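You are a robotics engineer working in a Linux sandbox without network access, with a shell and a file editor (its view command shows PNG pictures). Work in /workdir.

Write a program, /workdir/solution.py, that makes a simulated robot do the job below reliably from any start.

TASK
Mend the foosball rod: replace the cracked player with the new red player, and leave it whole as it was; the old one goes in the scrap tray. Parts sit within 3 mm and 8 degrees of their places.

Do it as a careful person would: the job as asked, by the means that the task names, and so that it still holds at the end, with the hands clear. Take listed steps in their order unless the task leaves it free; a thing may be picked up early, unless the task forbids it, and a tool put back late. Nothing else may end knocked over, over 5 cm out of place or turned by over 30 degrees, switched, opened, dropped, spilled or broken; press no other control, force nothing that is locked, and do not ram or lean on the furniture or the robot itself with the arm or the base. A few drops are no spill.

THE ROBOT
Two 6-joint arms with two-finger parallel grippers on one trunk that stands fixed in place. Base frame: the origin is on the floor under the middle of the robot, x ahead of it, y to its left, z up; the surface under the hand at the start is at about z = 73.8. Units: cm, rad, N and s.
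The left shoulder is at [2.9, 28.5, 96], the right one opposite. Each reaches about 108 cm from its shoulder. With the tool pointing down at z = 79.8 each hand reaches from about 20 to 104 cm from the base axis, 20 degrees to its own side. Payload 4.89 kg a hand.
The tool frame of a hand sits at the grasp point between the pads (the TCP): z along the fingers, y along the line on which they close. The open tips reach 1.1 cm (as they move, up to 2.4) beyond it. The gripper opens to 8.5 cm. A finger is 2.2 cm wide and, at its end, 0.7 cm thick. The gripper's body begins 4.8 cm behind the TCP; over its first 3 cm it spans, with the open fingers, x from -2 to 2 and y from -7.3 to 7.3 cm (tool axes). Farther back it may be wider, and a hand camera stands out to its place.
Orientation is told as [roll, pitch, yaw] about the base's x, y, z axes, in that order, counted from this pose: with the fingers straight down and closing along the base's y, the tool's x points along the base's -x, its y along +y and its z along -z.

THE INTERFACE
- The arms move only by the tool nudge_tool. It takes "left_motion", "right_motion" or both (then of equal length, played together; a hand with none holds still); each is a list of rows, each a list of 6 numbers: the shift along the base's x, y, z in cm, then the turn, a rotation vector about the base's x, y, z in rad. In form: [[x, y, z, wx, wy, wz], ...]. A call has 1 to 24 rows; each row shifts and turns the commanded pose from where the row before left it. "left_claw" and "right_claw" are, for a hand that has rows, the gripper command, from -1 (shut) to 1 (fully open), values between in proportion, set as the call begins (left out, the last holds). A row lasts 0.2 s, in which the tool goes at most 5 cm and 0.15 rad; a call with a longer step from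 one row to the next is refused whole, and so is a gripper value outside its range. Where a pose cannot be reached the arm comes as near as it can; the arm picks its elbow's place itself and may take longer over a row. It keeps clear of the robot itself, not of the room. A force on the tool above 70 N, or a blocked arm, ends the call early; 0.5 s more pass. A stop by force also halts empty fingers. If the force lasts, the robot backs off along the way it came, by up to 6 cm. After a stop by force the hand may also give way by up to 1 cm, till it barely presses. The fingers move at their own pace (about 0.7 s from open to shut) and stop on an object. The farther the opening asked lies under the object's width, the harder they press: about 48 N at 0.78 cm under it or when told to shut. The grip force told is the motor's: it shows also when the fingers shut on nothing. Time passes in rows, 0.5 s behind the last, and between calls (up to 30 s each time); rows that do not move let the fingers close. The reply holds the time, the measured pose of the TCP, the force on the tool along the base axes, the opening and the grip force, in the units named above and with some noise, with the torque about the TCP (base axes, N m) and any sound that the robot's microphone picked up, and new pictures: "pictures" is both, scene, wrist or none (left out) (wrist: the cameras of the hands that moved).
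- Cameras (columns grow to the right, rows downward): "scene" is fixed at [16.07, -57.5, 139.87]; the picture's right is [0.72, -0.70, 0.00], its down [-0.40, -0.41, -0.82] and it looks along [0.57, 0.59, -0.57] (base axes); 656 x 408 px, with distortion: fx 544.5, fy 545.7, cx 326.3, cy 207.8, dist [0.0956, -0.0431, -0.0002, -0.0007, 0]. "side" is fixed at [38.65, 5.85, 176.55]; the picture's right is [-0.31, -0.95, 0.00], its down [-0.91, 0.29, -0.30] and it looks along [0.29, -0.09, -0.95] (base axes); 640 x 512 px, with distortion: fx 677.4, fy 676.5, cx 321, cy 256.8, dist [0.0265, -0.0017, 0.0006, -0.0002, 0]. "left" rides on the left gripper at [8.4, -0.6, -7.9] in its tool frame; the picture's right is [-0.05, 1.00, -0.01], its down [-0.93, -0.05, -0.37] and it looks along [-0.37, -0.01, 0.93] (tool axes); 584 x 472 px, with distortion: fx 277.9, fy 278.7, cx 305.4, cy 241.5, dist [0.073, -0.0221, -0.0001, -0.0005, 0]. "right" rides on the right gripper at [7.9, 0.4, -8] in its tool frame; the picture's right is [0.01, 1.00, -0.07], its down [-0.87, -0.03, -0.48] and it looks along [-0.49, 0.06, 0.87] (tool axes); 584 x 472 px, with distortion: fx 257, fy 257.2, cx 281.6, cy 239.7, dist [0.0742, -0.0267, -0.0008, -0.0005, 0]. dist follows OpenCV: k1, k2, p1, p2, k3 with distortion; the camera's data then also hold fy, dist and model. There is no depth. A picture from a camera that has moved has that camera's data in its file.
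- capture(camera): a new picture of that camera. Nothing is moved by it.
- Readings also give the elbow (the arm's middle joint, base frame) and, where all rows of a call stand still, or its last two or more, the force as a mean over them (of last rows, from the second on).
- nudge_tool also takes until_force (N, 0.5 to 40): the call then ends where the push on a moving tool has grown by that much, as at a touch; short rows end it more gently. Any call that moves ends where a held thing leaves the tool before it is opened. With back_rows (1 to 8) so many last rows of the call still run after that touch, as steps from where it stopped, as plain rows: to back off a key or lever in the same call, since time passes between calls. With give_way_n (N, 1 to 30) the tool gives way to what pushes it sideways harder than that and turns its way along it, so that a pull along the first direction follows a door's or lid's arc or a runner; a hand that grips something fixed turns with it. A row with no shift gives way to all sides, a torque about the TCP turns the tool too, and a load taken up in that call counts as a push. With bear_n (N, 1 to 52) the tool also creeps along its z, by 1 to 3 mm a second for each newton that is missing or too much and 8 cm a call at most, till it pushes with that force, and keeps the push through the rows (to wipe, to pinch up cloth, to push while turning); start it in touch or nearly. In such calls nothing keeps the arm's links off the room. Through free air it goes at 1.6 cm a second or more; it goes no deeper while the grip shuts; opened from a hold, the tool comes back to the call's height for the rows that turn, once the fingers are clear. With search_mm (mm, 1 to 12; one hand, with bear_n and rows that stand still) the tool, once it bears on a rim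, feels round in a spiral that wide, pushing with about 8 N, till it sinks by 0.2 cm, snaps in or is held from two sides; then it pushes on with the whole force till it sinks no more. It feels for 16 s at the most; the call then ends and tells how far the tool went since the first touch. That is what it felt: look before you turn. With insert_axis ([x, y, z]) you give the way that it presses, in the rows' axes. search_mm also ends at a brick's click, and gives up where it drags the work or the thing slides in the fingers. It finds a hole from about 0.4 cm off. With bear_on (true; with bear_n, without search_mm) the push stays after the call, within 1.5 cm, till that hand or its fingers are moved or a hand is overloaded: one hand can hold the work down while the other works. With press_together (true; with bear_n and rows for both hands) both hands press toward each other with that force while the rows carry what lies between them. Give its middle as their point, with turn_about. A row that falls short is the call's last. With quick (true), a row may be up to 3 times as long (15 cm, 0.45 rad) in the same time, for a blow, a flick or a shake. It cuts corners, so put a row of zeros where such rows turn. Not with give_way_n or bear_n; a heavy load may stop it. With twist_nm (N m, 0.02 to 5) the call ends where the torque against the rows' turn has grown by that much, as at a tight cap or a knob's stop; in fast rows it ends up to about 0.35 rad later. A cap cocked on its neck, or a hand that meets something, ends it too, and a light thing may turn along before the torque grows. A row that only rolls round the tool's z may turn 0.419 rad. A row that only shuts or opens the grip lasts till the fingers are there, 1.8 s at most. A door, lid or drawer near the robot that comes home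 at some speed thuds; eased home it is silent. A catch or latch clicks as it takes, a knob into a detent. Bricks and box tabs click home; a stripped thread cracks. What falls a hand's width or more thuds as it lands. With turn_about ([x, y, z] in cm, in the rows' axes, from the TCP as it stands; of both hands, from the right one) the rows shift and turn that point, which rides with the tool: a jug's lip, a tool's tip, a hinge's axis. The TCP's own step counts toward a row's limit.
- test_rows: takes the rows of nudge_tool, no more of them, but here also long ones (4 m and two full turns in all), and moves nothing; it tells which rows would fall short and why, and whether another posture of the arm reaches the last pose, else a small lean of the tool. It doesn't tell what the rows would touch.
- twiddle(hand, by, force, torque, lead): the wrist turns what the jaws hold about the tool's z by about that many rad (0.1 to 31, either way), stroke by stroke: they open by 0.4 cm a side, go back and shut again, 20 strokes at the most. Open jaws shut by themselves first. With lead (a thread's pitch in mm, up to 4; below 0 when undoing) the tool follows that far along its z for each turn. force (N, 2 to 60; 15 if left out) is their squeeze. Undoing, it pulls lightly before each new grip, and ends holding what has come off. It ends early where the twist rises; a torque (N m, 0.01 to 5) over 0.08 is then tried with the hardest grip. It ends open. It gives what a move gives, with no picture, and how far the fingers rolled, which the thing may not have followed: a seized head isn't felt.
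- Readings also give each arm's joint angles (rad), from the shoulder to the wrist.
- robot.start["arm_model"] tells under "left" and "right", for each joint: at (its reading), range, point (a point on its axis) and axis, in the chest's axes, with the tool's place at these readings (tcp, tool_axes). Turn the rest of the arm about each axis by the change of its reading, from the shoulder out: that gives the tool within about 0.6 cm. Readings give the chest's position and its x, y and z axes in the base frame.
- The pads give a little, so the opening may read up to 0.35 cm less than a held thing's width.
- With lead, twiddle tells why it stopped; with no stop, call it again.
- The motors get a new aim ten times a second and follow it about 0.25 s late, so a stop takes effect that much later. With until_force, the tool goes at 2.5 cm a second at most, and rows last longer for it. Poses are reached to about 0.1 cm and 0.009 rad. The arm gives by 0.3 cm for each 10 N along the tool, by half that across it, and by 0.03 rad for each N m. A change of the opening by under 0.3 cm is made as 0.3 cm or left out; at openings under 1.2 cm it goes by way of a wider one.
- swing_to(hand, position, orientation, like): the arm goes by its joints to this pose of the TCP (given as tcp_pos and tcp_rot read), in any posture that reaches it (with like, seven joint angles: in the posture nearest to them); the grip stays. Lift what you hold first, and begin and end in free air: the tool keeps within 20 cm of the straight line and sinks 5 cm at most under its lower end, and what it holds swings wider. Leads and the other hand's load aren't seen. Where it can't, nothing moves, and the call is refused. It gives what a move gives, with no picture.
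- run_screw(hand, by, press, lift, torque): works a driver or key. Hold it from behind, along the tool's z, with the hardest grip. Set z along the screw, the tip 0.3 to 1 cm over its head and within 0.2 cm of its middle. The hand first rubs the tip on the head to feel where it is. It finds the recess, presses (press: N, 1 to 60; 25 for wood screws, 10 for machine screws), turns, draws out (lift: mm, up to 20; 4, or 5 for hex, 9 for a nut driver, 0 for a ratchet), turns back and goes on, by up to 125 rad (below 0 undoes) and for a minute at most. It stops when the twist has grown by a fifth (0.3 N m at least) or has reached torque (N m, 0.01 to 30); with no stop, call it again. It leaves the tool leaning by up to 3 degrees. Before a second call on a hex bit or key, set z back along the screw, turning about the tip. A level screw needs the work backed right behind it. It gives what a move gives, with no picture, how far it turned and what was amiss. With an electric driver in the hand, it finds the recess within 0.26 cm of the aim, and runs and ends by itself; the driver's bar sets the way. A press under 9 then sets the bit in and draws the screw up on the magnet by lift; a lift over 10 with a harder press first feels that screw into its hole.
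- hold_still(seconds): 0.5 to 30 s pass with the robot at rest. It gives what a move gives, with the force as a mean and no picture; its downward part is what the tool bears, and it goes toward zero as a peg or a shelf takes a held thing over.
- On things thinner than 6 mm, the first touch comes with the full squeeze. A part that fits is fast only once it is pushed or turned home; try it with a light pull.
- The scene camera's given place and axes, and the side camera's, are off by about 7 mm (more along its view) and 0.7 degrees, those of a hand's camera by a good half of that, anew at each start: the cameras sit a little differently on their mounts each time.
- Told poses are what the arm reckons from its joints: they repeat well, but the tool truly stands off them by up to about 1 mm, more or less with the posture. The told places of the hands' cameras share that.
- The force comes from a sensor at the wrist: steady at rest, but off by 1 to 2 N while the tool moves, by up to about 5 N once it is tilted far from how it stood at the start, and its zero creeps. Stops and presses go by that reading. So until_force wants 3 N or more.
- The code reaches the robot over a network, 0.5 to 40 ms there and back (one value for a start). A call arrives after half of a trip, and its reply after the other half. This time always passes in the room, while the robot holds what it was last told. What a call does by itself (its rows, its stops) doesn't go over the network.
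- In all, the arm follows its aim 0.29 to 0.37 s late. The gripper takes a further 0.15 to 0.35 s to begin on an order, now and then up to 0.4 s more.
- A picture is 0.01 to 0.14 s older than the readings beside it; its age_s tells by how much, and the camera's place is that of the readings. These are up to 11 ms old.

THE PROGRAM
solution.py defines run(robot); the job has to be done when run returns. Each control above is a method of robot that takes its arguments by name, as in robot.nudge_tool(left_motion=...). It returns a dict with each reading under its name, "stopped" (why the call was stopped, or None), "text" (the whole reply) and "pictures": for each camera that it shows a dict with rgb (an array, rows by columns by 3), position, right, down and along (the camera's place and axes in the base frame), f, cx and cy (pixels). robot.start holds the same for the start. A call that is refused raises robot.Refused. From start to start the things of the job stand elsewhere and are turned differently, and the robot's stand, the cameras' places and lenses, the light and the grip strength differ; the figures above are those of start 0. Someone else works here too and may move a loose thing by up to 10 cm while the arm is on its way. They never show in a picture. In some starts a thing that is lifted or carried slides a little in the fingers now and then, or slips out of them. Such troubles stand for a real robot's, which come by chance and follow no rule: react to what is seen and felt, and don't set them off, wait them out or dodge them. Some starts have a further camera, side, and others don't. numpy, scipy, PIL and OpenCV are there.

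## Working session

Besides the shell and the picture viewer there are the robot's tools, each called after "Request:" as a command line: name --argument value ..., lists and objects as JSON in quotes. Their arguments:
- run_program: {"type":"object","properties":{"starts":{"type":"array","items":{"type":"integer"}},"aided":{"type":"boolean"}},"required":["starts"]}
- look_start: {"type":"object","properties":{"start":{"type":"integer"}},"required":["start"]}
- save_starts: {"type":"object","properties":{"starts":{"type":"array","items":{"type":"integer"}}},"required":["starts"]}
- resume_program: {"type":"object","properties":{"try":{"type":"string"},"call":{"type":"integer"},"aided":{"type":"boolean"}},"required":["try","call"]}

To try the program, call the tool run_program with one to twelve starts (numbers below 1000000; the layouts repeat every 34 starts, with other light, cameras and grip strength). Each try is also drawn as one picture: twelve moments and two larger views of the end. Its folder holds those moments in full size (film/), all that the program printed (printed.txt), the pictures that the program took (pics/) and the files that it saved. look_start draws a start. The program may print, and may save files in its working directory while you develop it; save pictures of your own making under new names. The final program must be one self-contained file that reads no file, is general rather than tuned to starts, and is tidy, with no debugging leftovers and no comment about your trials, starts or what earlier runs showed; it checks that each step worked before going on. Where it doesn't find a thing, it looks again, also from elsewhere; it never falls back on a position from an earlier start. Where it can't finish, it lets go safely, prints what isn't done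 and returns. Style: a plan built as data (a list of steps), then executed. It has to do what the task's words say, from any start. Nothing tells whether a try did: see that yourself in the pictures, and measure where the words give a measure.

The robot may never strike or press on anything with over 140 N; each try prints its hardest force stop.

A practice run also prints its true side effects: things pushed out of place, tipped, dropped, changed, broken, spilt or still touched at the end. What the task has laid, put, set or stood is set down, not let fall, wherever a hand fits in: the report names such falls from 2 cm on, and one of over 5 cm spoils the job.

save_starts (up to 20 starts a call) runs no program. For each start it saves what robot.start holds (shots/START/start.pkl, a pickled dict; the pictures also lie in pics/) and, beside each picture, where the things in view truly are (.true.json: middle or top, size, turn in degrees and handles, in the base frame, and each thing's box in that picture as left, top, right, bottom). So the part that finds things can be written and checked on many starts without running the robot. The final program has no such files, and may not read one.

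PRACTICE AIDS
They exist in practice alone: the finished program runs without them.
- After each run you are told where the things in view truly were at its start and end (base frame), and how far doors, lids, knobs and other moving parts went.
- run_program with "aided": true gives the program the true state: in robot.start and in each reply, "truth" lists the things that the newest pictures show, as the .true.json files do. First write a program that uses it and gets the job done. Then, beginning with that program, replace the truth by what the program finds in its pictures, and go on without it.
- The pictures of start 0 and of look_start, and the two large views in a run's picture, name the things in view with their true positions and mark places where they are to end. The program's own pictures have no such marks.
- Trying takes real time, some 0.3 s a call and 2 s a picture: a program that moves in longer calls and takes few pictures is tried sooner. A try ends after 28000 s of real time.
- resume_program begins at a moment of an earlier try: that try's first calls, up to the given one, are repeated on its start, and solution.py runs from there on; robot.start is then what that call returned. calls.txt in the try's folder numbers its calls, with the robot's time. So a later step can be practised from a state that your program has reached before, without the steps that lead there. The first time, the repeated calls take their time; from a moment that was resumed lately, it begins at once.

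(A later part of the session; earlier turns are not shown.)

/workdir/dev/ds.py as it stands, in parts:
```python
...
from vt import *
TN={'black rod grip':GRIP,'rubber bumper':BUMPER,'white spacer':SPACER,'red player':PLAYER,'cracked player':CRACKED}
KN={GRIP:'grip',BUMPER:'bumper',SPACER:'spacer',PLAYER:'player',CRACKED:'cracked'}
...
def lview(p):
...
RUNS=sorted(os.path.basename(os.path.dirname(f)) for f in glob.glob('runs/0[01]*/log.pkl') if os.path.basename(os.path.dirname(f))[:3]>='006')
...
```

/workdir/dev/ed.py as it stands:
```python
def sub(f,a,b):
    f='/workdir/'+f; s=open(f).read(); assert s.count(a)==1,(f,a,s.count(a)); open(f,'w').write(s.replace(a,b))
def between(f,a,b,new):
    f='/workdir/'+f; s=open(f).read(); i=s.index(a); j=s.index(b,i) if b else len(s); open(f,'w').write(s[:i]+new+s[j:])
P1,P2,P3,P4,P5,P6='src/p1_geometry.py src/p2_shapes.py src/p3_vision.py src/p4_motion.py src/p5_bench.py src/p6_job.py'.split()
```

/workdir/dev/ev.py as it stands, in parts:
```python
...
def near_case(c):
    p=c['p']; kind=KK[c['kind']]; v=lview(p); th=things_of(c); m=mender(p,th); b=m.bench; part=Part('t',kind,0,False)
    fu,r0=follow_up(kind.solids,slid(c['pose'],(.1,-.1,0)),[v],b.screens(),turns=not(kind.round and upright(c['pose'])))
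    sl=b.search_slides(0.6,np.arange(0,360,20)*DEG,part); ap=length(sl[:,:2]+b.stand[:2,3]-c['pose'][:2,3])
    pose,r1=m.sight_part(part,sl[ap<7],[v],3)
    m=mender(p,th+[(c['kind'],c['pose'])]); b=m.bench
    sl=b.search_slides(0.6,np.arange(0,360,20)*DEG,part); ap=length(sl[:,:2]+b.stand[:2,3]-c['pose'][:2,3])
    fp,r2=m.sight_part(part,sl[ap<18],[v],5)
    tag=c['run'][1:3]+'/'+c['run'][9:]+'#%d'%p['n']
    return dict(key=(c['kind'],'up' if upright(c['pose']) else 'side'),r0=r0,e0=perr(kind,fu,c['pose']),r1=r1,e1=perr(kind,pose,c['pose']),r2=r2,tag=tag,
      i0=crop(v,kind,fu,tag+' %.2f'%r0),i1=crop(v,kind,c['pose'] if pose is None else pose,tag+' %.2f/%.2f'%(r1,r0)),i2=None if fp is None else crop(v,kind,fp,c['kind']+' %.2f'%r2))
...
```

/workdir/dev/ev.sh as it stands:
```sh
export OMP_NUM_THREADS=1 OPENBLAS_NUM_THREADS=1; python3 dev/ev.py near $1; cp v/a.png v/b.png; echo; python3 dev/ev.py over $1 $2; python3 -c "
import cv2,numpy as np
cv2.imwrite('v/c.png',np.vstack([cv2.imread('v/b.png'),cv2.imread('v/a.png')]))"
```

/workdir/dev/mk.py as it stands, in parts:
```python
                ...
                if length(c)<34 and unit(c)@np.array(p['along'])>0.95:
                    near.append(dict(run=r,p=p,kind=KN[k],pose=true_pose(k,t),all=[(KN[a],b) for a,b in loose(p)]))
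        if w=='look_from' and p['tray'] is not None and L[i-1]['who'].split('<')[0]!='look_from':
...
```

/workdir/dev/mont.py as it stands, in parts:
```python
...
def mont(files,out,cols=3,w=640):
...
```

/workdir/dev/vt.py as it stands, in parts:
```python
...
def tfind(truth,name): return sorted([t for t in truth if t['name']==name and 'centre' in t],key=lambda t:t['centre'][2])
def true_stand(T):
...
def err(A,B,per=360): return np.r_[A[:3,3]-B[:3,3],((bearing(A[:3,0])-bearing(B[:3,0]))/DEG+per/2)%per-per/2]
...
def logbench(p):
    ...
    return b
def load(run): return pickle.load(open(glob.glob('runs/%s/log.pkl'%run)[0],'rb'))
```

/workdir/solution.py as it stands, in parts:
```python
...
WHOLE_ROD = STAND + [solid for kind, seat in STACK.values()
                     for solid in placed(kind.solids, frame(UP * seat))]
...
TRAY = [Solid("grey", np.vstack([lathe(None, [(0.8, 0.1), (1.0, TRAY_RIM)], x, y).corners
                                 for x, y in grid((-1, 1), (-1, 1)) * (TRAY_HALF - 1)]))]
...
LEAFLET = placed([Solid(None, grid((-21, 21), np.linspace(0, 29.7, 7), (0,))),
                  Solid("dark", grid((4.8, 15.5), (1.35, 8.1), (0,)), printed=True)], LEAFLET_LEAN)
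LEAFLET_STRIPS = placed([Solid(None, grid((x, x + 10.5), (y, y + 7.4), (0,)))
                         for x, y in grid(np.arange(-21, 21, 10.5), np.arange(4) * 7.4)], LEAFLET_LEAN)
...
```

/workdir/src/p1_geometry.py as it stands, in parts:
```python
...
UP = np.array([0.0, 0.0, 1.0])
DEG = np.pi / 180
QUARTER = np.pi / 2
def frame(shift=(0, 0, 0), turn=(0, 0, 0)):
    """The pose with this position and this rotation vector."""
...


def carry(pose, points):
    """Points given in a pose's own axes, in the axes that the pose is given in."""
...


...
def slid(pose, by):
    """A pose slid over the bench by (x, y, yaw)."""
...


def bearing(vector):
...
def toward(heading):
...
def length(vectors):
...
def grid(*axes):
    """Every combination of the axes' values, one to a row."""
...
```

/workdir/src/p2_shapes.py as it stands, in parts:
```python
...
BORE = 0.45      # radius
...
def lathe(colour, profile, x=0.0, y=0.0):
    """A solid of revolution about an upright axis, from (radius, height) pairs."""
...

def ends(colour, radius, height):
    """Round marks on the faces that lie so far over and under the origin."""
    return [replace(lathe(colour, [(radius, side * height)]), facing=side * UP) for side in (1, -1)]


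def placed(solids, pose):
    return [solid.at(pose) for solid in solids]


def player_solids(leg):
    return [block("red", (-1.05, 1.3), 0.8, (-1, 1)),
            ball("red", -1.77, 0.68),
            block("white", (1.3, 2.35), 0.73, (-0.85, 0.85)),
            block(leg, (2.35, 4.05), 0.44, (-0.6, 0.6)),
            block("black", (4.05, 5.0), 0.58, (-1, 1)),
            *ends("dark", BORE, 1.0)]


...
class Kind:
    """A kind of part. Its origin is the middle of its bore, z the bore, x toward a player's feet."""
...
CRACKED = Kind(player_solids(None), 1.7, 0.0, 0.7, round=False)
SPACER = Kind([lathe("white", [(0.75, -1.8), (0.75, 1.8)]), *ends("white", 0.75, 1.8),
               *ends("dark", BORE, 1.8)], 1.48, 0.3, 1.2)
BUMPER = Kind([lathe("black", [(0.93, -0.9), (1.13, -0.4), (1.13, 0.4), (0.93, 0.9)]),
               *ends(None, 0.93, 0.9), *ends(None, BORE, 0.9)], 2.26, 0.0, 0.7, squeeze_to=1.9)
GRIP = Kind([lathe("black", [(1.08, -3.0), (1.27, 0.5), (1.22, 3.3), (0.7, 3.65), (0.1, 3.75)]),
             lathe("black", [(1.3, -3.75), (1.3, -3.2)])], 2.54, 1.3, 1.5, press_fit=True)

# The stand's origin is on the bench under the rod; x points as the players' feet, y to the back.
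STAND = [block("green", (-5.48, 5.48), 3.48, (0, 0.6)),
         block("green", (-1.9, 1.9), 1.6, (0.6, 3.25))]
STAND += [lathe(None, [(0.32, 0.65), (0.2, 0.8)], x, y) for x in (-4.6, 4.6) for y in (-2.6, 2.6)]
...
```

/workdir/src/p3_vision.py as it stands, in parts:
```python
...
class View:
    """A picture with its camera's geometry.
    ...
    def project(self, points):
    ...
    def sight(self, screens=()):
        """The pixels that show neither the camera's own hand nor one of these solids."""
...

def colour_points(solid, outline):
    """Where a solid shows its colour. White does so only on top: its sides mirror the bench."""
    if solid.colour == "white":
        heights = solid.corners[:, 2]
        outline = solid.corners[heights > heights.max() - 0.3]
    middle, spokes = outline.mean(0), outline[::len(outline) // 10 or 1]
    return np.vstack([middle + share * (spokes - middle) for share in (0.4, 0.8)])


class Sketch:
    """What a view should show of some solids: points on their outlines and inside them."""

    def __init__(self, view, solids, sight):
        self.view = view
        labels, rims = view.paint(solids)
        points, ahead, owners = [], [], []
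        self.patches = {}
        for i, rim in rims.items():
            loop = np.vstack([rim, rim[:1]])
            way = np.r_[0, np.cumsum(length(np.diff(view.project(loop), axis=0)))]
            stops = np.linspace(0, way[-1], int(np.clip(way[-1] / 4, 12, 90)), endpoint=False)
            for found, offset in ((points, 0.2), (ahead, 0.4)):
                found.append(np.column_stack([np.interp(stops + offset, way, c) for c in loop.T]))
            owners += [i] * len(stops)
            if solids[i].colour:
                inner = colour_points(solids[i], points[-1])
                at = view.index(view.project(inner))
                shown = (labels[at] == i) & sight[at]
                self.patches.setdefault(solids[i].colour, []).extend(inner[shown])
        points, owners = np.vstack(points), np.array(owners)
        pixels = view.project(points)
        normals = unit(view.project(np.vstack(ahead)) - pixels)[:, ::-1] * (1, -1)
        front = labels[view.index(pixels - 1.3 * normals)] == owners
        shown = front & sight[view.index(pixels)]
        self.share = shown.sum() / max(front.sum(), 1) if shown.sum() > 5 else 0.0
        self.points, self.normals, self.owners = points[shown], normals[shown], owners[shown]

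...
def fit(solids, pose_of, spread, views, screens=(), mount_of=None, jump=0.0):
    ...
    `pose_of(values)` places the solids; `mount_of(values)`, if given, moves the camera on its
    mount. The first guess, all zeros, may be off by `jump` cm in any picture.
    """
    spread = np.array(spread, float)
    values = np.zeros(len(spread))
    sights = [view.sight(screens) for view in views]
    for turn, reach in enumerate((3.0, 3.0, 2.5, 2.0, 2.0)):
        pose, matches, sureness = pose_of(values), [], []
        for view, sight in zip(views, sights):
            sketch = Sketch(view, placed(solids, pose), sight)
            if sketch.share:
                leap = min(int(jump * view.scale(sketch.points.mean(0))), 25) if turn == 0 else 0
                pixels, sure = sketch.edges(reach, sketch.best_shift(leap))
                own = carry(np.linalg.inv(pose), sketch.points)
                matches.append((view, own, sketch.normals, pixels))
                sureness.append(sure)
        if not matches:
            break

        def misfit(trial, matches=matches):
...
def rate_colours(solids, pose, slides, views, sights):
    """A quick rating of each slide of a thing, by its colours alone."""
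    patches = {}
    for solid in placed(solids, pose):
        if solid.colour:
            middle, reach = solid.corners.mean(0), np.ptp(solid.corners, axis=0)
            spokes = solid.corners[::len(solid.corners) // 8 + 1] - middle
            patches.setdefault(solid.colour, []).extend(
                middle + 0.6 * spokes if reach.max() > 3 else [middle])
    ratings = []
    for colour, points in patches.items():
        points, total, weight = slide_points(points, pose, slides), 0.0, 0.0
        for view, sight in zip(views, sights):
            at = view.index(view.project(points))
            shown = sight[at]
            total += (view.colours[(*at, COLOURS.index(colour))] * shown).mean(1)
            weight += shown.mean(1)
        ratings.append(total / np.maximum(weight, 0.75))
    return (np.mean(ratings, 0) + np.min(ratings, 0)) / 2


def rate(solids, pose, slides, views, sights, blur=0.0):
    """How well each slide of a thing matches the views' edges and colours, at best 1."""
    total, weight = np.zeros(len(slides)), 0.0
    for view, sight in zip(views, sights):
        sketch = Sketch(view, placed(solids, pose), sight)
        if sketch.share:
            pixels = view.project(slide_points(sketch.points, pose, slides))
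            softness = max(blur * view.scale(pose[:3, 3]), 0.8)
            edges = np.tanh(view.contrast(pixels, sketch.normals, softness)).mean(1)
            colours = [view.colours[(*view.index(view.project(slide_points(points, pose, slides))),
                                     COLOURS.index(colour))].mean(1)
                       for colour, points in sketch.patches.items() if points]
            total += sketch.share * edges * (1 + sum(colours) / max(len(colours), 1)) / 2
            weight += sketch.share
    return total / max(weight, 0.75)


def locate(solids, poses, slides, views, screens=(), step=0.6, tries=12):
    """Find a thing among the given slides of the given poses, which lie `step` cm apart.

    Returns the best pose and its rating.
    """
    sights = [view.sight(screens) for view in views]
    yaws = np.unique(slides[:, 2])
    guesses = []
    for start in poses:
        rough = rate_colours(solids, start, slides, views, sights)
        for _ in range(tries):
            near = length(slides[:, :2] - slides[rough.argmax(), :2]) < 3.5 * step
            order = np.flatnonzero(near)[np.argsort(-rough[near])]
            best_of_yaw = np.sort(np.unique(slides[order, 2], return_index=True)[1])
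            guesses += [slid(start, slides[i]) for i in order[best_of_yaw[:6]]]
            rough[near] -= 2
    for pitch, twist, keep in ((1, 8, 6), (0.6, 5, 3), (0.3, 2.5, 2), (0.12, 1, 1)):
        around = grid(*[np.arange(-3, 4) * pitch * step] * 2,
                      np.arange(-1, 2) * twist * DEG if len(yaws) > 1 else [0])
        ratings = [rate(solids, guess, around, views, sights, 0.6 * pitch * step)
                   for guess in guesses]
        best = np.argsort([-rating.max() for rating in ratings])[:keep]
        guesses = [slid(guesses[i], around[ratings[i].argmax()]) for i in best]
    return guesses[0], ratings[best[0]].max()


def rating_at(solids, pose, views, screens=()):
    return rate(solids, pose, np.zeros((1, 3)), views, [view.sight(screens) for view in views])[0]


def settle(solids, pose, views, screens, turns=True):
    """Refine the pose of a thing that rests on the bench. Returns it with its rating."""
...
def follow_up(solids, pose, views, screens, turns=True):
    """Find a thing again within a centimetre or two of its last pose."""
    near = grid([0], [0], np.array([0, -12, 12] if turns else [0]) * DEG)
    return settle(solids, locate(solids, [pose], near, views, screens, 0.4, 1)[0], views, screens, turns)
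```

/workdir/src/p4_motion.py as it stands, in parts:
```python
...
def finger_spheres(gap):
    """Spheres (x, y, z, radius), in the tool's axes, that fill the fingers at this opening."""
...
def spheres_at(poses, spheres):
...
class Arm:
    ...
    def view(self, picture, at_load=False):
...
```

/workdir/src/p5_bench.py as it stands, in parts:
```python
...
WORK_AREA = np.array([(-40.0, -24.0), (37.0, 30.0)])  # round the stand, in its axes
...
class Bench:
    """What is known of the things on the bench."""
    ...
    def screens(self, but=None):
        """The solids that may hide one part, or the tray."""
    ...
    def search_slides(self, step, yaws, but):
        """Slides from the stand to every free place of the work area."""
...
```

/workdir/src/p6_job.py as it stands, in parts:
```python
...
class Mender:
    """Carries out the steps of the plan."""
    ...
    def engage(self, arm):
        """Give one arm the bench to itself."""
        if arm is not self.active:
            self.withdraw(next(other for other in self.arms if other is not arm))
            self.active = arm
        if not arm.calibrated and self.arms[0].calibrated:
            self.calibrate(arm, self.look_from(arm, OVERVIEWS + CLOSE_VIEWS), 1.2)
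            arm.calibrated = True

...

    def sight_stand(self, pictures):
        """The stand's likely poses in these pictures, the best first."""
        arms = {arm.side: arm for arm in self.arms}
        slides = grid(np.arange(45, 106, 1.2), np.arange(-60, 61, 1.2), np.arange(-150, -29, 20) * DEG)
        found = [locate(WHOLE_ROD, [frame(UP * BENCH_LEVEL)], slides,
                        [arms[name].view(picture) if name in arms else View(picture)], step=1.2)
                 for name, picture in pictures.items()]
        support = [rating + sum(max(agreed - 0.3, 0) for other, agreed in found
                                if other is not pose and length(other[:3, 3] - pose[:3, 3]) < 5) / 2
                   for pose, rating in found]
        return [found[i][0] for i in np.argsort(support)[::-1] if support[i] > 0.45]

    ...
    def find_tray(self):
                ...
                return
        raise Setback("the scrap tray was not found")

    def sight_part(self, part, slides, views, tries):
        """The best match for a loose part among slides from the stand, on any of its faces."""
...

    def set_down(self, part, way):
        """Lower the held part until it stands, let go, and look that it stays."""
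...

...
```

View /workdir/v/c.png

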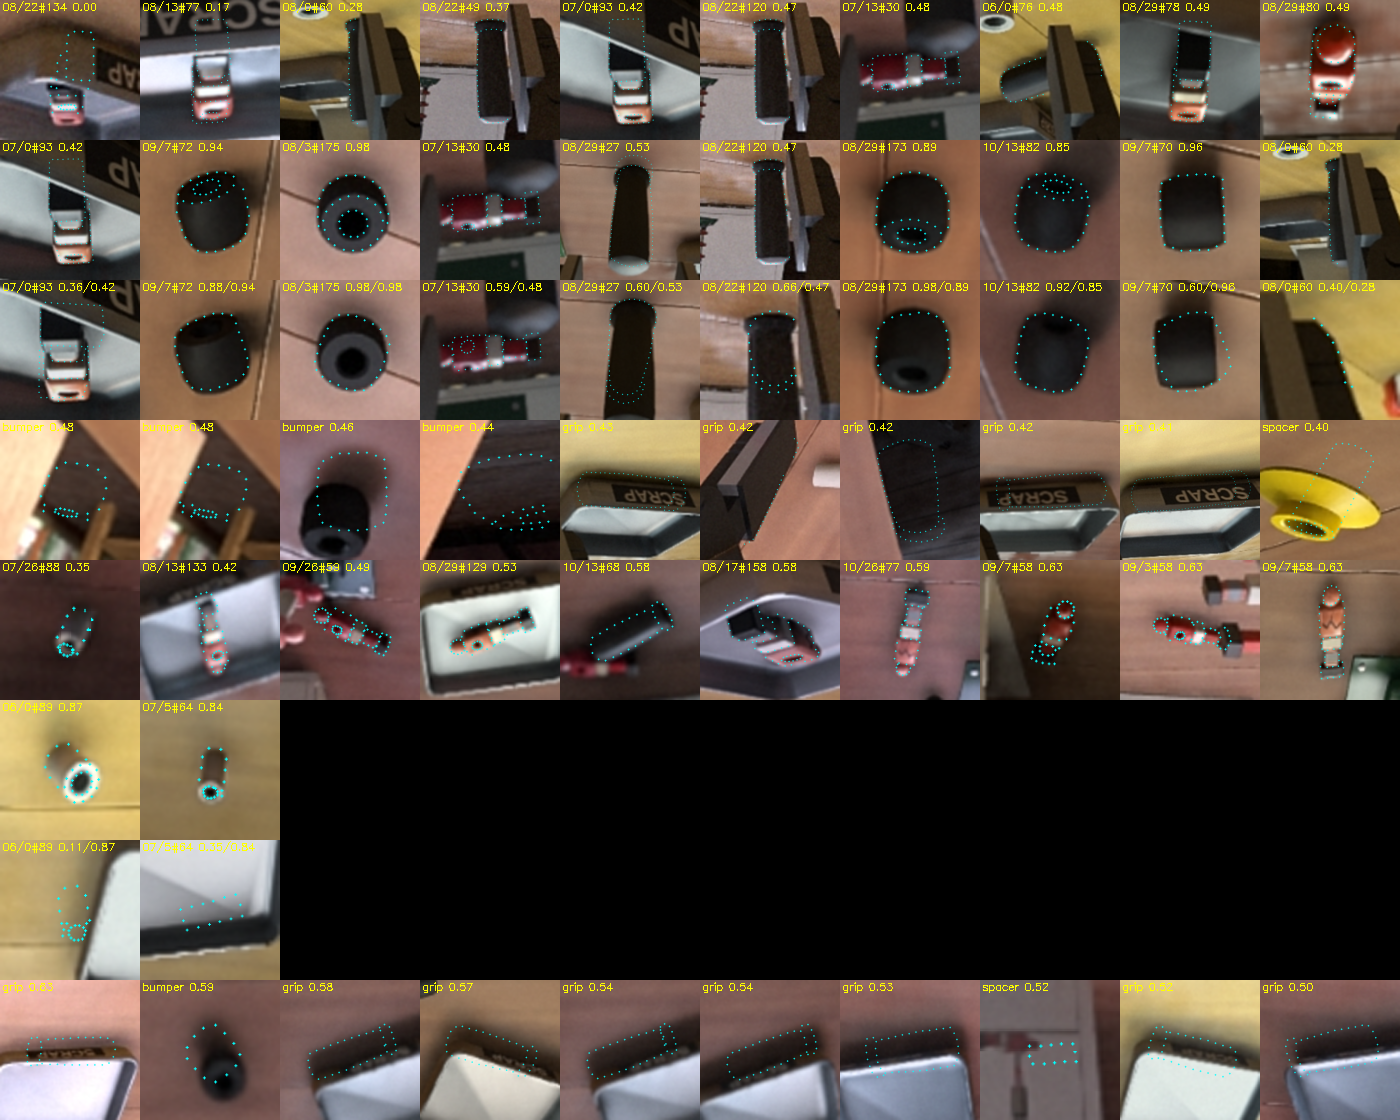

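```bash
cd /workdir && cat > /tmp/e.py <<'E'
exec(open('dev/ed.py').read())
between(P2,'def ends(','def placed','''def discs(colour, radius, *heights):
    """Round marks on the end faces at these heights."""
    return [replace(lathe(colour, [(radius, z)]), facing=np.sign(z) * UP) for z in heights]


''')
sub(P2,'*ends("dark", BORE, 1.0)','*discs("dark", BORE, -1, 1)')
between(P2,'SPACER = ','# The stand','''SPACER = Kind([lathe("white", [(0.75, -1.8), (0.75, 1.8)]),
               *discs("white", 0.75, -1.8, 1.8), *discs("dark", BORE, -1.8, 1.8)], 1.48, 0.3, 1.2)
BUMPER = Kind([lathe("black", [(0.93, -0.9), (1.13, -0.4), (1.13, 0.4), (0.93, 0.9)]),
               *discs(None, 0.93, -0.9, 0.9), *discs(None, BORE, -0.9, 0.9)],
              2.26, 0.0, 0.7, squeeze_to=1.9)
GRIP = Kind([lathe("black", [(1.08, -3.0), (1.27, 0.5), (1.22, 3.3), (0.7, 3.65), (0.1, 3.75)]),
             lathe("black", [(1.3, -3.75), (1.3, -3.2)]), *discs(None, 1.15, 3.35)],
            2.54, 1.3, 1.5, press_fit=True)

''')
between(P3,'def colour_points','class Sketch','''def colour_points(solid, outline, count):
    """Where a solid shows its colour. White does so only on top: its sides mirror the bench."""
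    share = 0.6
    if solid.colour == "white":
        heights = solid.corners[:, 2]
        share, outline = 0.8, solid.corners[heights > heights.max() - 0.3]
    spokes = outline[np.linspace(0, len(outline) - 1, count + 1).astype(int)[1:]] - outline.mean(0)
    return outline.mean(0) + share * spokes


''')
sub(P3,'colour_points(solids[i], points[-1])','colour_points(solids[i], points[-1], 12)')
between(P3,'        if solid.colour:\n            middle, reach','    ratings = []','''        if solid.colour and (solid.facing is None or solid.facing[2] > 0.3):
            spread = solid.colour == "white" or np.ptp(solid.corners, axis=0).max() > 3
            patches.setdefault(solid.colour, []).extend(
                colour_points(solid, solid.corners, 7) if spread else [solid.corners.mean(0)])
''')
between(P3,'    total, weight = np.zeros(len(slides)), 0.0','    for view, sight in zip(views, sights):\n        sketch = Sketch(view, placed(solids, pose), sight)\n        if sketch.share:\n            pixels','    total, shares = np.zeros(len(slides)), [1e-9]\n')
between(P3,'            weight += sketch.share','def locate','''            shares.append(sketch.share)
    return total / sum(shares) * min(max(shares) / 0.75, 1)


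''')
sub(P3,'order[best_of_yaw[:6]]','order[best_of_yaw[:72 // tries]]')
sub(P3,'((1, 8, 6), (0.6, 5, 3)','((1, 8, 10), (0.6, 5, 5)')
sub('dev/ev.py',"pose,r1=m.sight_part(part,sl[ap<7],[v],3)","V=[v]+[lview(q) for q in c.get('more',[])]; pose,r1=m.sight_part(part,sl[ap<7],V,3)")
sub('dev/ev.py',"sl[ap<18],[v],5)","sl[ap<18],V,5)")
sub('dev/mk.py',"near.append(dict(run=r,","near.append(dict(more=[q for q in L[max(i-1,0):i+2] if q is not p and q['who'].split('<')[0] in('','look_at') and w in ('','look_at')][:1],run=r,")
E
python3 /tmp/e.py; python3 dev/mk.py >/dev/null; bash dev/ev.sh all
```

```text
bumper  side   6 true [0.85 0.88 0.89 0.91] med 0.90 off 0 wrong 0 false med 0.10 [0.08 0.11 0.21 0.28]
bumper  up    25 true [0.83 0.86 0.87 0.89] med 0.97 off 0 wrong 3 false med 0.16 [0.4  0.42 0.48 0.53]
cracked side   9 true [0.64 0.69 0.7  0.71] med 0.72 off 0 wrong 0 false med 0.19 [0.23 0.29 0.29 0.34]
cracked up    19 true [0.07 0.31 0.49 0.49] med 0.70 off 2 wrong 5 false med 0.19 [0.25 0.27 0.32 0.33]
grip    side  26 true [0.39 0.49 0.51 0.63] med 0.77 off 0 wrong 0 false med 0.17 [0.26 0.26 0.26 0.37]
grip    up    21 true [0.35 0.37 0.47 0.77] med 0.85 off 0 wrong 3 false med 0.13 [0.2  0.21 0.21 0.26]
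player  side   7 true [0.86 0.86 0.87 0.87] med 0.87 off 0 wrong 0 false med 0.19 [0.19 0.21 0.25 0.31]
player  up    30 true [0.47 0.57 0.58 0.73] med 0.83 off 0 wrong 3 false med 0.13 [0.23 0.23 0.28 0.37]
spacer  side  10 true [0.66 0.7  0.74 0.8 ] med 0.84 off 0 wrong 0 false med 0.18 [0.23 0.26 0.27 0.3 ]
spacer  up    24 true [0.13 0.66 0.7  0.72] med 0.80 off 1 wrong 0 false med 0.16 [0.4  0.41 0.44 0.47]

bumper  side   3 true [0.87 0.91 0.95] med 0.91 off 0 wrong 0 false med 0.44 [0.16 0.44 0.56]
bumper  up    13 true [0.73 0.84 0.9  0.91] med 0.93 off 0 wrong 0 false med 0.28 [0.45 0.45 0.47 0.51]
cracked side   4 true [0.59 0.63 0.66 0.73] med 0.64 off 0 wrong 0 false med 0.24 [0.15 0.23 0.25 0.32]
cracked up    12 true [0.42 0.54 0.61 0.66] med 0.67 off 0 wrong 0 false med 0.21 [0.24 0.25 0.32 0.33]
grip    side  11 true [0.56 0.65 0.76 0.81] med 0.83 off 0 wrong 0 false med 0.32 [0.4  0.41 0.43 0.54]
grip    up     9 true [0.78 0.79 0.84 0.85] med 0.86 off 0 wrong 0 false med 0.29 [0.32 0.33 0.41 0.44]
player  side   5 true [0.59 0.75 0.79 0.8 ] med 0.79 off 0 wrong 0 false med 0.19 [0.17 0.19 0.21 0.24]
player  up    20 true [0.48 0.62 0.64 0.7 ] med 0.80 off 0 wrong 0 false med 0.23 [0.24 0.25 0.26 0.3 ]
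spacer  side   6 true [0.71 0.77 0.78 0.82] med 0.80 off 0 wrong 0 false med 0.36 [0.32 0.41 0.44 0.5 ]
spacer  up     9 true [0.34 0.69 0.69 0.7 ] med 0.71 off 0 wrong 1 false med 0.21 [0.28 0.3  0.32 0.35]
```

View /workdir/v/c.png

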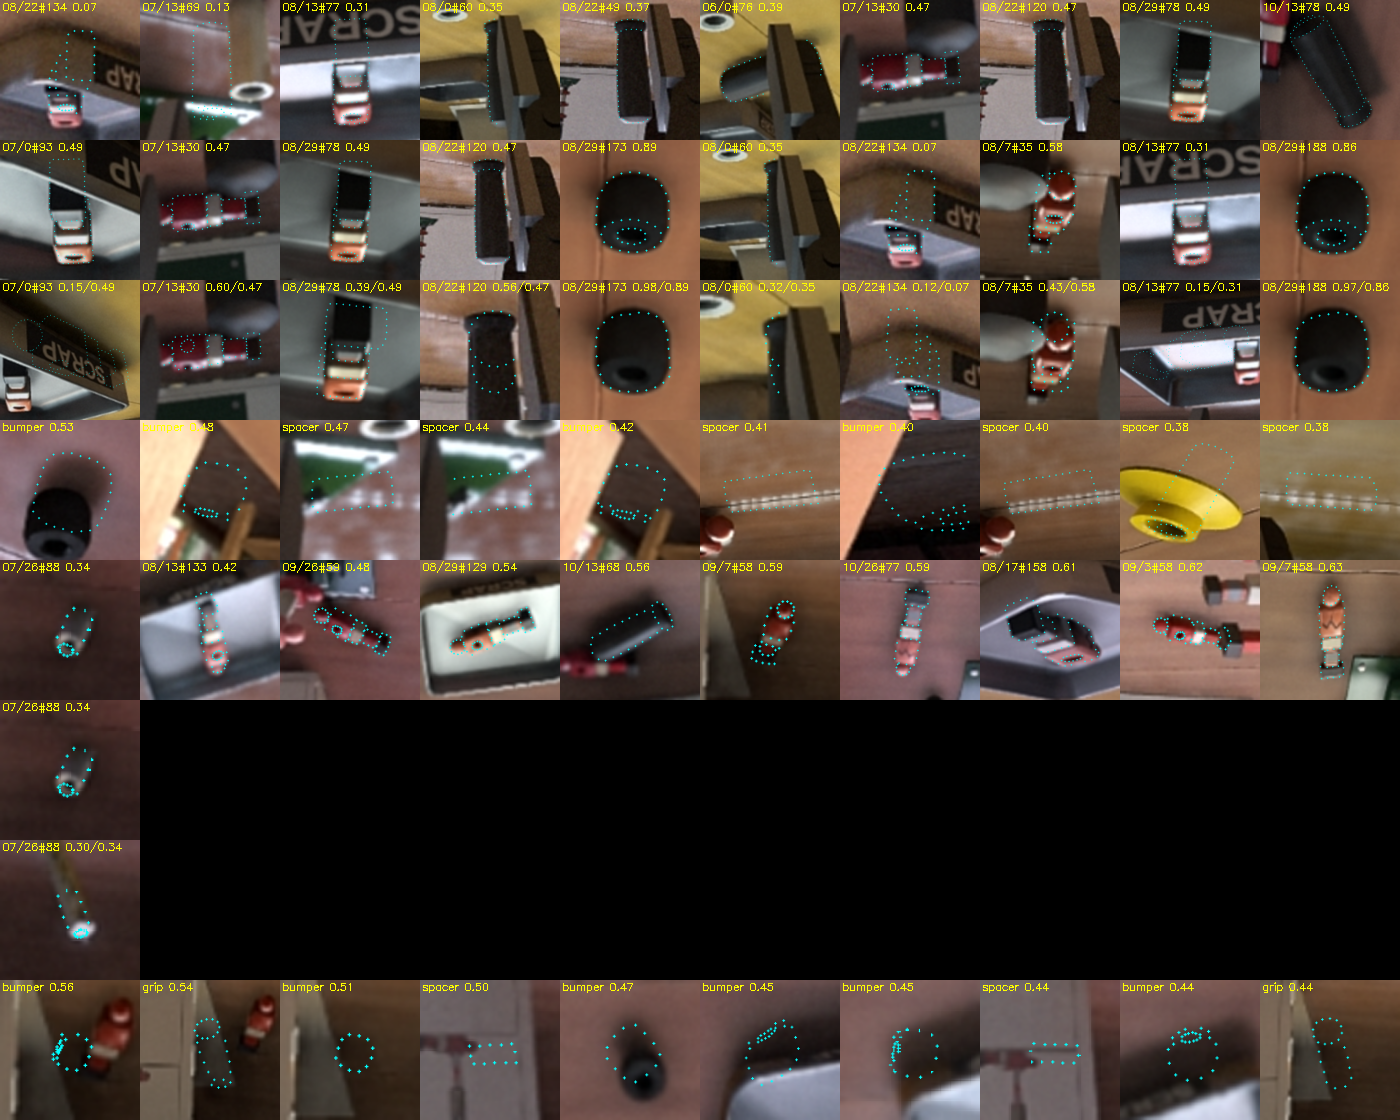

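```bash
cd /workdir && ls shots | wc -l && ls shots/0 shots/0/pics && cat > dev/t5.py <<'E'
from ds import *
import json
from multiprocessing import Pool
class R:
    def __init__(s,st): s.start=st
def one(n):
    st=pickle.load(open('shots/%s/start.pkl'%n,'rb')); T=[]
    for f in glob.glob('shots/%s/pics/*.true.json'%n):
        j=json.load(open(f)); T+=j if isinstance(j,list) else j.get('things',j.get('truth'))
    S=true_stand(T); m=Mender(R(st)); out=[]; lo=locate; G=Mender.sight_stand.__globals__
    def spy(*a,**k): r=lo(*a,**k); out.append(r); return r
    G['locate']=spy; g=m.sight_stand(st['pictures']); G['locate']=lo
    return '%s:%s %s'%(n,'ok' if g and length(err(g[0],S)[:2])<5 and abs(err(g[0],S)[3])<50 else 'BAD',' '.join(('%.2f' if length(err(p,S)[:2])<5 else '(%.2f)')%r for p,r in out).replace('0.','.'))
def two(r):
    L=load(r); p=next(p for p in L if p['tray'] is not None); b=logbench(p); b.parts=Bench().parts
    vs=[View(q,p['mount'],spheres_at(q['tool'],finger_spheres(q['gap']))) for q in L[:6] if q['who'].startswith('look_from')]
    tray,leaf=b.tray,b.leaflet; b.tray=b.leaflet=None
    rs=rating_at(WHOLE_ROD,b.stand,vs[:2]),rating_at(WHOLE_ROD,b.stand,vs)
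    lf,rl=locate(LEAFLET,[b.stand@frame((14,16,0))],grid(*[np.arange(-24,25,1.5)]*2,np.arange(-30,31,10)*DEG),vs[:2],b.screens(),step=1.5); b.leaflet=leaf
    sl=b.search_slides(1.2,np.arange(0,180,30)*DEG,'tray')
    t,rt=settle(TRAY,locate(TRAY,[b.stand],sl,vs[:4],b.screens(),step=1.2)[0],vs[:4],b.screens())
    H=b.screens()+placed(TRAY,tray); rf=locate(TRAY,[b.stand],sl,vs[:4],H,step=1.2)[1]
    hov=[]
    for q in L:
        if q['who'].startswith('set_down') and q['load']=='cracked player':
            v=lview(q); bb=logbench(q); tt=tfind(q['truth'],'scrap tray')
            if tt:
                e=[replace(TRAY[0],colour=None)]
                f,rr=follow_up(e,bb.tray,[v],bb.screens('tray')); hov.append('hover %.2f e%.1f (%.1f) false %.2f'%(rr,length(f[:2,3]-bb.tray[:2,3]),length(bb.tray[:2,3]-tt[0]['centre'][:2]),max(follow_up(e,slid(bb.tray,(*4*toward(a)[:2],0)),[v],bb.screens('tray'))[1] for a in bearing(bb.tray[:3,0])+np.arange(4)*QUARTER))); break
    return '%s stand %.2f %.2f leaf %.2f e%.1f tray %.2f e%.1f false %.2f %s'%(r,*rs,rl,-1 if leaf is None else length(err(lf,leaf)[:2]),rt,length(err(t,tray)[:2]),rf,*(hov or ['']))
cv2.setNumThreads(0)
with Pool(2) as P:
    if 's' in sys.argv[1]: print('; '.join(P.map(one,sorted(os.listdir('shots'),key=int))))
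    if 't' in sys.argv[1]: print('\n'.join(P.map(two,[r for r in RUNS if r[:3]=='008' or r in('007_start5','007_start0','007_start26')])))
E
export OMP_NUM_THREADS=1 OPENBLAS_NUM_THREADS=1; time python3 dev/t5.py st
```

```text
34
shots/0:
pics
start.pkl

shots/0/pics:
000_left.json
000_left.png
000_left.true.json
000_right.json
000_right.png
000_right.true.json
000_scene.json
000_scene.png
000_scene.true.json
000_side.json
000_side.png
000_side.true.json
0:ok .59 .55 .56 (.21); 1:ok .55 .63 .56 .63; 2:ok .56 .46 .49 .62; 3:ok .50 (.18) .29 .56; 4:ok .58 .56 .51 .59; 5:ok .53 .60 .52 .64; 6:ok .45 .40 (.44) .56; 7:ok .57 .50 .50 .56; 8:ok .53 .56 .56 .60; 9:ok .54 .49 .45 .55; 10:ok .57 .56 (.30) .63; 11:ok .53 .49 (.29) .50; 12:ok .54 .40 (.24) .59; 13:ok .58 .18 .47 .56; 14:ok .60 .58 .57 .54; 15:ok .57 .52 (.21) .48; 16:ok .57 .41 (.33) .56; 17:ok .53 .67 .56 .62; 18:ok .54 (.21) (.20) .56; 19:ok .57 .61 .42 .56; 20:ok .49 .58 .52 .60; 21:ok .49 (.27) .51 .62; 22:ok .60 (.16) (.30) .56; 23:ok .51 .55 .45 .57; 24:ok .55 .53 .39 .59; 25:ok .48 .52 .58 .61; 26:ok .52 .57 .48 .57; 27:ok .51 .43 .53 .49; 28:ok .55 .60 .48 .57; 29:ok .43 .55 .45 .58; 30:ok .58 .57 .51 .54; 31:ok .54 .26 (.19) .52; 32:ok .49 .53 .51 .63; 33:ok .54 .59 .21 .65
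numpy/_core/fromnumeric.py:3860: RuntimeWarning: Mean of empty slice.
  return _methods._mean(a, axis=axis, dtype=dtype,
numpy/_core/_methods.py:144: RuntimeWarning: invalid value encountered in scalar divide
  ret = ret.dtype.type(ret / rcount)
numpy/_core/fromnumeric.py:3860: RuntimeWarning: Mean of empty slice.
  return _methods._mean(a, axis=axis, dtype=dtype,
numpy/_core/_methods.py:144: RuntimeWarning: invalid value encountered in scalar divide
  ret = ret.dtype.type(ret / rcount)
multiprocessing.pool.RemoteTraceback: 
"""
Traceback (most recent call last):
  File "/workdir/dev/t5.py", line 29, in two
    f,rr=follow_up(e,bb.tray,[v],bb.screens('tray')); hov.append('hover %.2f e%.1f (%.1f) false %.2f'%(rr,length(f[:2,3]-bb.tray[:2,3]),length(bb.tray[:2,3]-tt[0]['centre'][:2]),max(follow_up(e,slid(bb.tray,(*4*toward(a)[:2],0)),[v],bb.screens('tray'))[1] for a in bearing(bb.tray[:3,0])+np.arange(4)*QUARTER))); break
         ~~~~~~~~~^^^^^^^^^^^^^^^^^^^^^^^^^^^^^^^^^^
  File "src/p3_vision.py", line 313, in follow_up
    return settle(solids, locate(solids, [pose], near, views, screens, 0.4, 1)[0], views, screens, turns)
                          ~~~~~~^^^^^^^^^^^^^^^^^^^^^^^^^^^^^^^^^^^^^^^^^^^^^^
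  File "src/p3_vision.py", line 282, in locate
    rough = rate_colours(solids, start, slides, views, sights)
  File "src/p3_vision.py", line 253, in rate_colours
    return (np.mean(ratings, 0) + np.min(ratings, 0)) / 2
                                  ~~~~~~^^^^^^^^^^^^
ValueError: zero-size array to reduction operation minimum which has no identity
"""

The above exception was the direct cause of the following exception:

Traceback (most recent call last):
  File "/workdir/dev/t5.py", line 34, in <module>
    if 't' in sys.argv[1]: print('\n'.join(P.map(two,[r for r in RUNS if r[:3]=='008' or r in('007_start5','007_start0','007_start26')])))
                                           ~~~~~^^^^^^^^^^^^^^^^^^^^^^^^^^^^^^^^^^^^^^^^^^^^^^^^^^^^^^^^^^^^^^^^^^^^^^^^^^^^^^^^^^^^^^^^
ValueError: zero-size array to reduction operation minimum which has no identity

real	2m39.767s
user	4m24.631s
sys	0m15.098s
```

```bash
cd /workdir && cat > /tmp/e.py <<'E'
exec(open('dev/ed.py').read())
between(P3,'def locate(','def rating_at','''def sharpen(solids, guesses, views, screens, step, turns=True):
    """Work rough guesses, good to a step or two, down to the best one. Returns it with its rating."""
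    sights = [view.sight(screens) for view in views]
    for pitch, twist, keep in ((1, 8, 10), (0.6, 5, 5), (0.3, 2.5, 2), (0.12, 1, 1)):
        around = grid(*[np.arange(-3, 4) * pitch * step] * 2,
                      np.arange(-1, 2) * twist * DEG if turns else [0])
        ratings = [rate(solids, guess, around, views, sights, 0.6 * pitch * step)
                   for guess in guesses]
        best = np.argsort([-rating.max() for rating in ratings])[:keep]
        guesses = [slid(guesses[i], around[ratings[i].argmax()]) for i in best]
    return guesses[0], ratings[best[0]].max()


def locate(solids, poses, slides, views, screens=(), step=0.6, tries=12):
    """Find a thing among the given slides of the given poses, which lie `step` cm apart.

    Returns the best pose and its rating.
    """
    sights = [view.sight(screens) for view in views]
    guesses = []
    for start in poses:
        rough = rate_colours(solids, start, slides, views, sights)
        for _ in range(tries):
            near = length(slides[:, :2] - slides[rough.argmax(), :2]) < 3.5 * step
            order = np.flatnonzero(near)[np.argsort(-rough[near])]
            best_of_yaw = np.sort(np.unique(slides[order, 2], return_index=True)[1])
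            guesses += [slid(start, slides[i]) for i in order[best_of_yaw[:72 // tries]]]
            rough[near] -= 2
    return sharpen(solids, guesses, views, screens, step, turns=slides[:, 2].any())


''')
between(P3,'    near = grid([0], [0]',None,'''    guesses = [slid(pose, (0, 0, yaw * DEG)) for yaw in ((0, -12, 12) if turns else (0,))]
    return settle(solids, sharpen(solids, guesses, views, screens, 0.4, turns)[0], views, screens, turns)


''')
sub(P6,'agreed - 0.3','agreed - 0.25'); sub(P6,'support[i] > 0.45','support[i] > 0.33')
E
python3 /tmp/e.py; export OMP_NUM_THREADS=1 OPENBLAS_NUM_THREADS=1; time python3 dev/t5.py t
```

```text
007_start0 stand 0.55 0.58 leaf 0.79 e1.3 tray 0.83 e0.0 false 0.19 hover 0.40 e0.5 (0.4) false 0.34
007_start26 stand 0.54 0.56 leaf 0.87 e0.3 tray 0.84 e0.0 false 0.39 hover 0.40 e0.1 (0.2) false 0.32
007_start5 stand 0.56 0.60 leaf 0.88 e0.4 tray 0.83 e0.0 false 0.16 
008_start0 stand 0.55 0.59 leaf 0.78 e1.5 tray 0.85 e0.0 false 0.20 hover 0.42 e0.5 (0.4) false 0.33
008_start12 stand 0.63 0.63 leaf 0.90 e0.3 tray 0.86 e0.0 false 0.07 
008_start13 stand 0.51 0.53 leaf 0.88 e1.0 tray 0.75 e0.0 false 0.15 hover 0.30 e0.2 (0.1) false 0.28
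008_start17 stand 0.62 0.60 leaf 0.78 e0.8 tray 0.78 e0.0 false 0.59 hover 0.33 e1.5 (0.1) false 0.26
008_start22 stand 0.62 0.61 leaf 0.90 e0.2 tray 0.77 e0.0 false 0.14 hover 0.40 e0.5 (0.4) false 0.27
008_start26 stand 0.55 0.56 leaf 0.86 e0.3 tray 0.85 e0.0 false 0.09 hover 0.40 e0.2 (0.2) false 0.34
008_start29 stand 0.53 0.56 leaf 0.89 e1.0 tray 0.76 e0.0 false 0.11 hover 0.42 e0.5 (0.6) false 0.34
008_start3 stand 0.64 0.61 leaf 0.87 e0.6 tray 0.83 e0.0 false 0.12 hover 0.32 e1.5 (0.5) false 0.31
008_start31 stand 0.59 0.59 leaf 0.84 e0.6 tray 0.77 e0.0 false 0.08 
008_start7 stand 0.55 0.57 leaf 0.90 e1.0 tray 0.78 e0.0 false 0.21 hover 0.38 e0.3 (0.3) false 0.30
real	0m20.594s
user	0m35.642s
sys	0m1.274s
```

```bash
cd /workdir && cat > dev/holds.py <<'E'
import re,glob,sys,numpy as np
for f in sorted(g for a in sys.argv[1:] for g in glob.glob('runs/%s*/printed.txt'%a)):
    prev=None; out=[]
    for l in open(f):
        m=re.match(r'CMP hold (.*) err \[(.*)\] yaw (\S+)/(\S+) tilt (\d+)/(\d+)',l)
        if l.startswith('PLAN'): prev=None
        if m:
            e=np.array(m[2].split(),float); t=int(m[6])-int(m[5])
            if prev and (np.abs(e-prev[0]).max()>.19 or abs(t-prev[1])>2): out.append('%s %s %d'%(m[1].split()[0],(e-prev[0]).round(1),t-prev[1]))
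            prev=(e,t)
    if out: print(f[5:-12],'; '.join(out))
E
python3 dev/holds.py 00 01; grep -h -B3 -A3 "snap" runs/008_start7/printed.txt | cut -c1-170; grep -h "short" runs/008_start{7,17}/printed.txt | tr -d '\n'
```

```text
007_start26 cracked [0.1 0.  0.1] -8; cracked [ 0.9 -1.1 -0.1] 0
008_start12 top [ 0.1 -0.1  0. ] 4
008_start13 cracked [ 0.1 -0.1  0.1] 5
008_start26 spacer [-0.1 -0.  -0. ] 179
008_start7 cracked [0.1 0.  0.1] 4
  #178 373.4 r lower<send_home<thread 13 {'until_force': 8} [72.29, -17.28, 101.84] F [2.1, -1.9, 1.4] gap 2.52 ['stopped in row 13 (right hand): the force on the tool ch
   short 0.07
  #179 375.1 r stay<send_home<thread 5 {'bear_n': 15} [72.31, -17.28, 101.82] F [0.9, -2.5, 14.9] gap 2.52 
  #180 376.8 r stay<send_home<thread 5 {'bear_n': 25} [72.31, -17.3, 101.72] F [1.1, -4.8, 24.1] gap 2.52 ['heard: snap']
  #181 378.5 r stay<send_home<thread 5 {'bear_n': 35} [72.31, -17.3, 101.72] F [1.2, -5.3, 35.1] gap 2.52 
  #182 380.2 r stay<send_home<thread 5 {'bear_n': 48} [72.31, -17.27, 101.61] F [2.4, -5.6, 45.7] gap 2.52 
  #183 381.5 r stay<send_home<thread 3  [72.32, -17.27, 101.61] F [2.4, -5.5, 46.0] gap 2.52 
   short 0.03   short 0.04   short 0.03   short -0.04   short 0.07   short -0.02   short 0.06   short 0.03   short 0.01   short 0.13
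```

```bash
cd /workdir && cat > dev/t4.py <<'E'
from ds import *
ims=[]
for r,ks in(('010_start22',(0,1)),('009_start7',(0,3))):
    L=load(r); O=[p for p in L if p['who']=='look_from' and p['tray'] is not None]
    for k in ks:
        p=O[k]; v=lview(p); b=logbench(p); im=p['rgb'][...,::-1].copy()
        m=v.sight(b.screens()[:2]+placed(TRAY_WALLS,b.tray)+placed(LEAFLET_STRIPS,b.leaflet)).astype(np.uint8)
        im[(m-cv2.erode(m,None))>0]=(255,255,0)
        (a,c),(d,e)=WORK_AREA; t=np.linspace(0,1,40)[:,None]; C=np.array([(a,c,0),(d,c,0),(d,e,0),(a,e,0),(a,c,0)])
        for q in v.project(carry(b.stand,np.vstack([C[i]+t*(C[i+1]-C[i]) for i in range(4)]))): cv2.circle(im,tuple(np.clip(q,-99,999).astype(int).tolist()),1,(0,255,0),-1)
        ims.append(im[::-1,::-1])
mont(ims,'v/a.png',2,640)
E
python3 dev/t4.py
```

```text
(no output)
```

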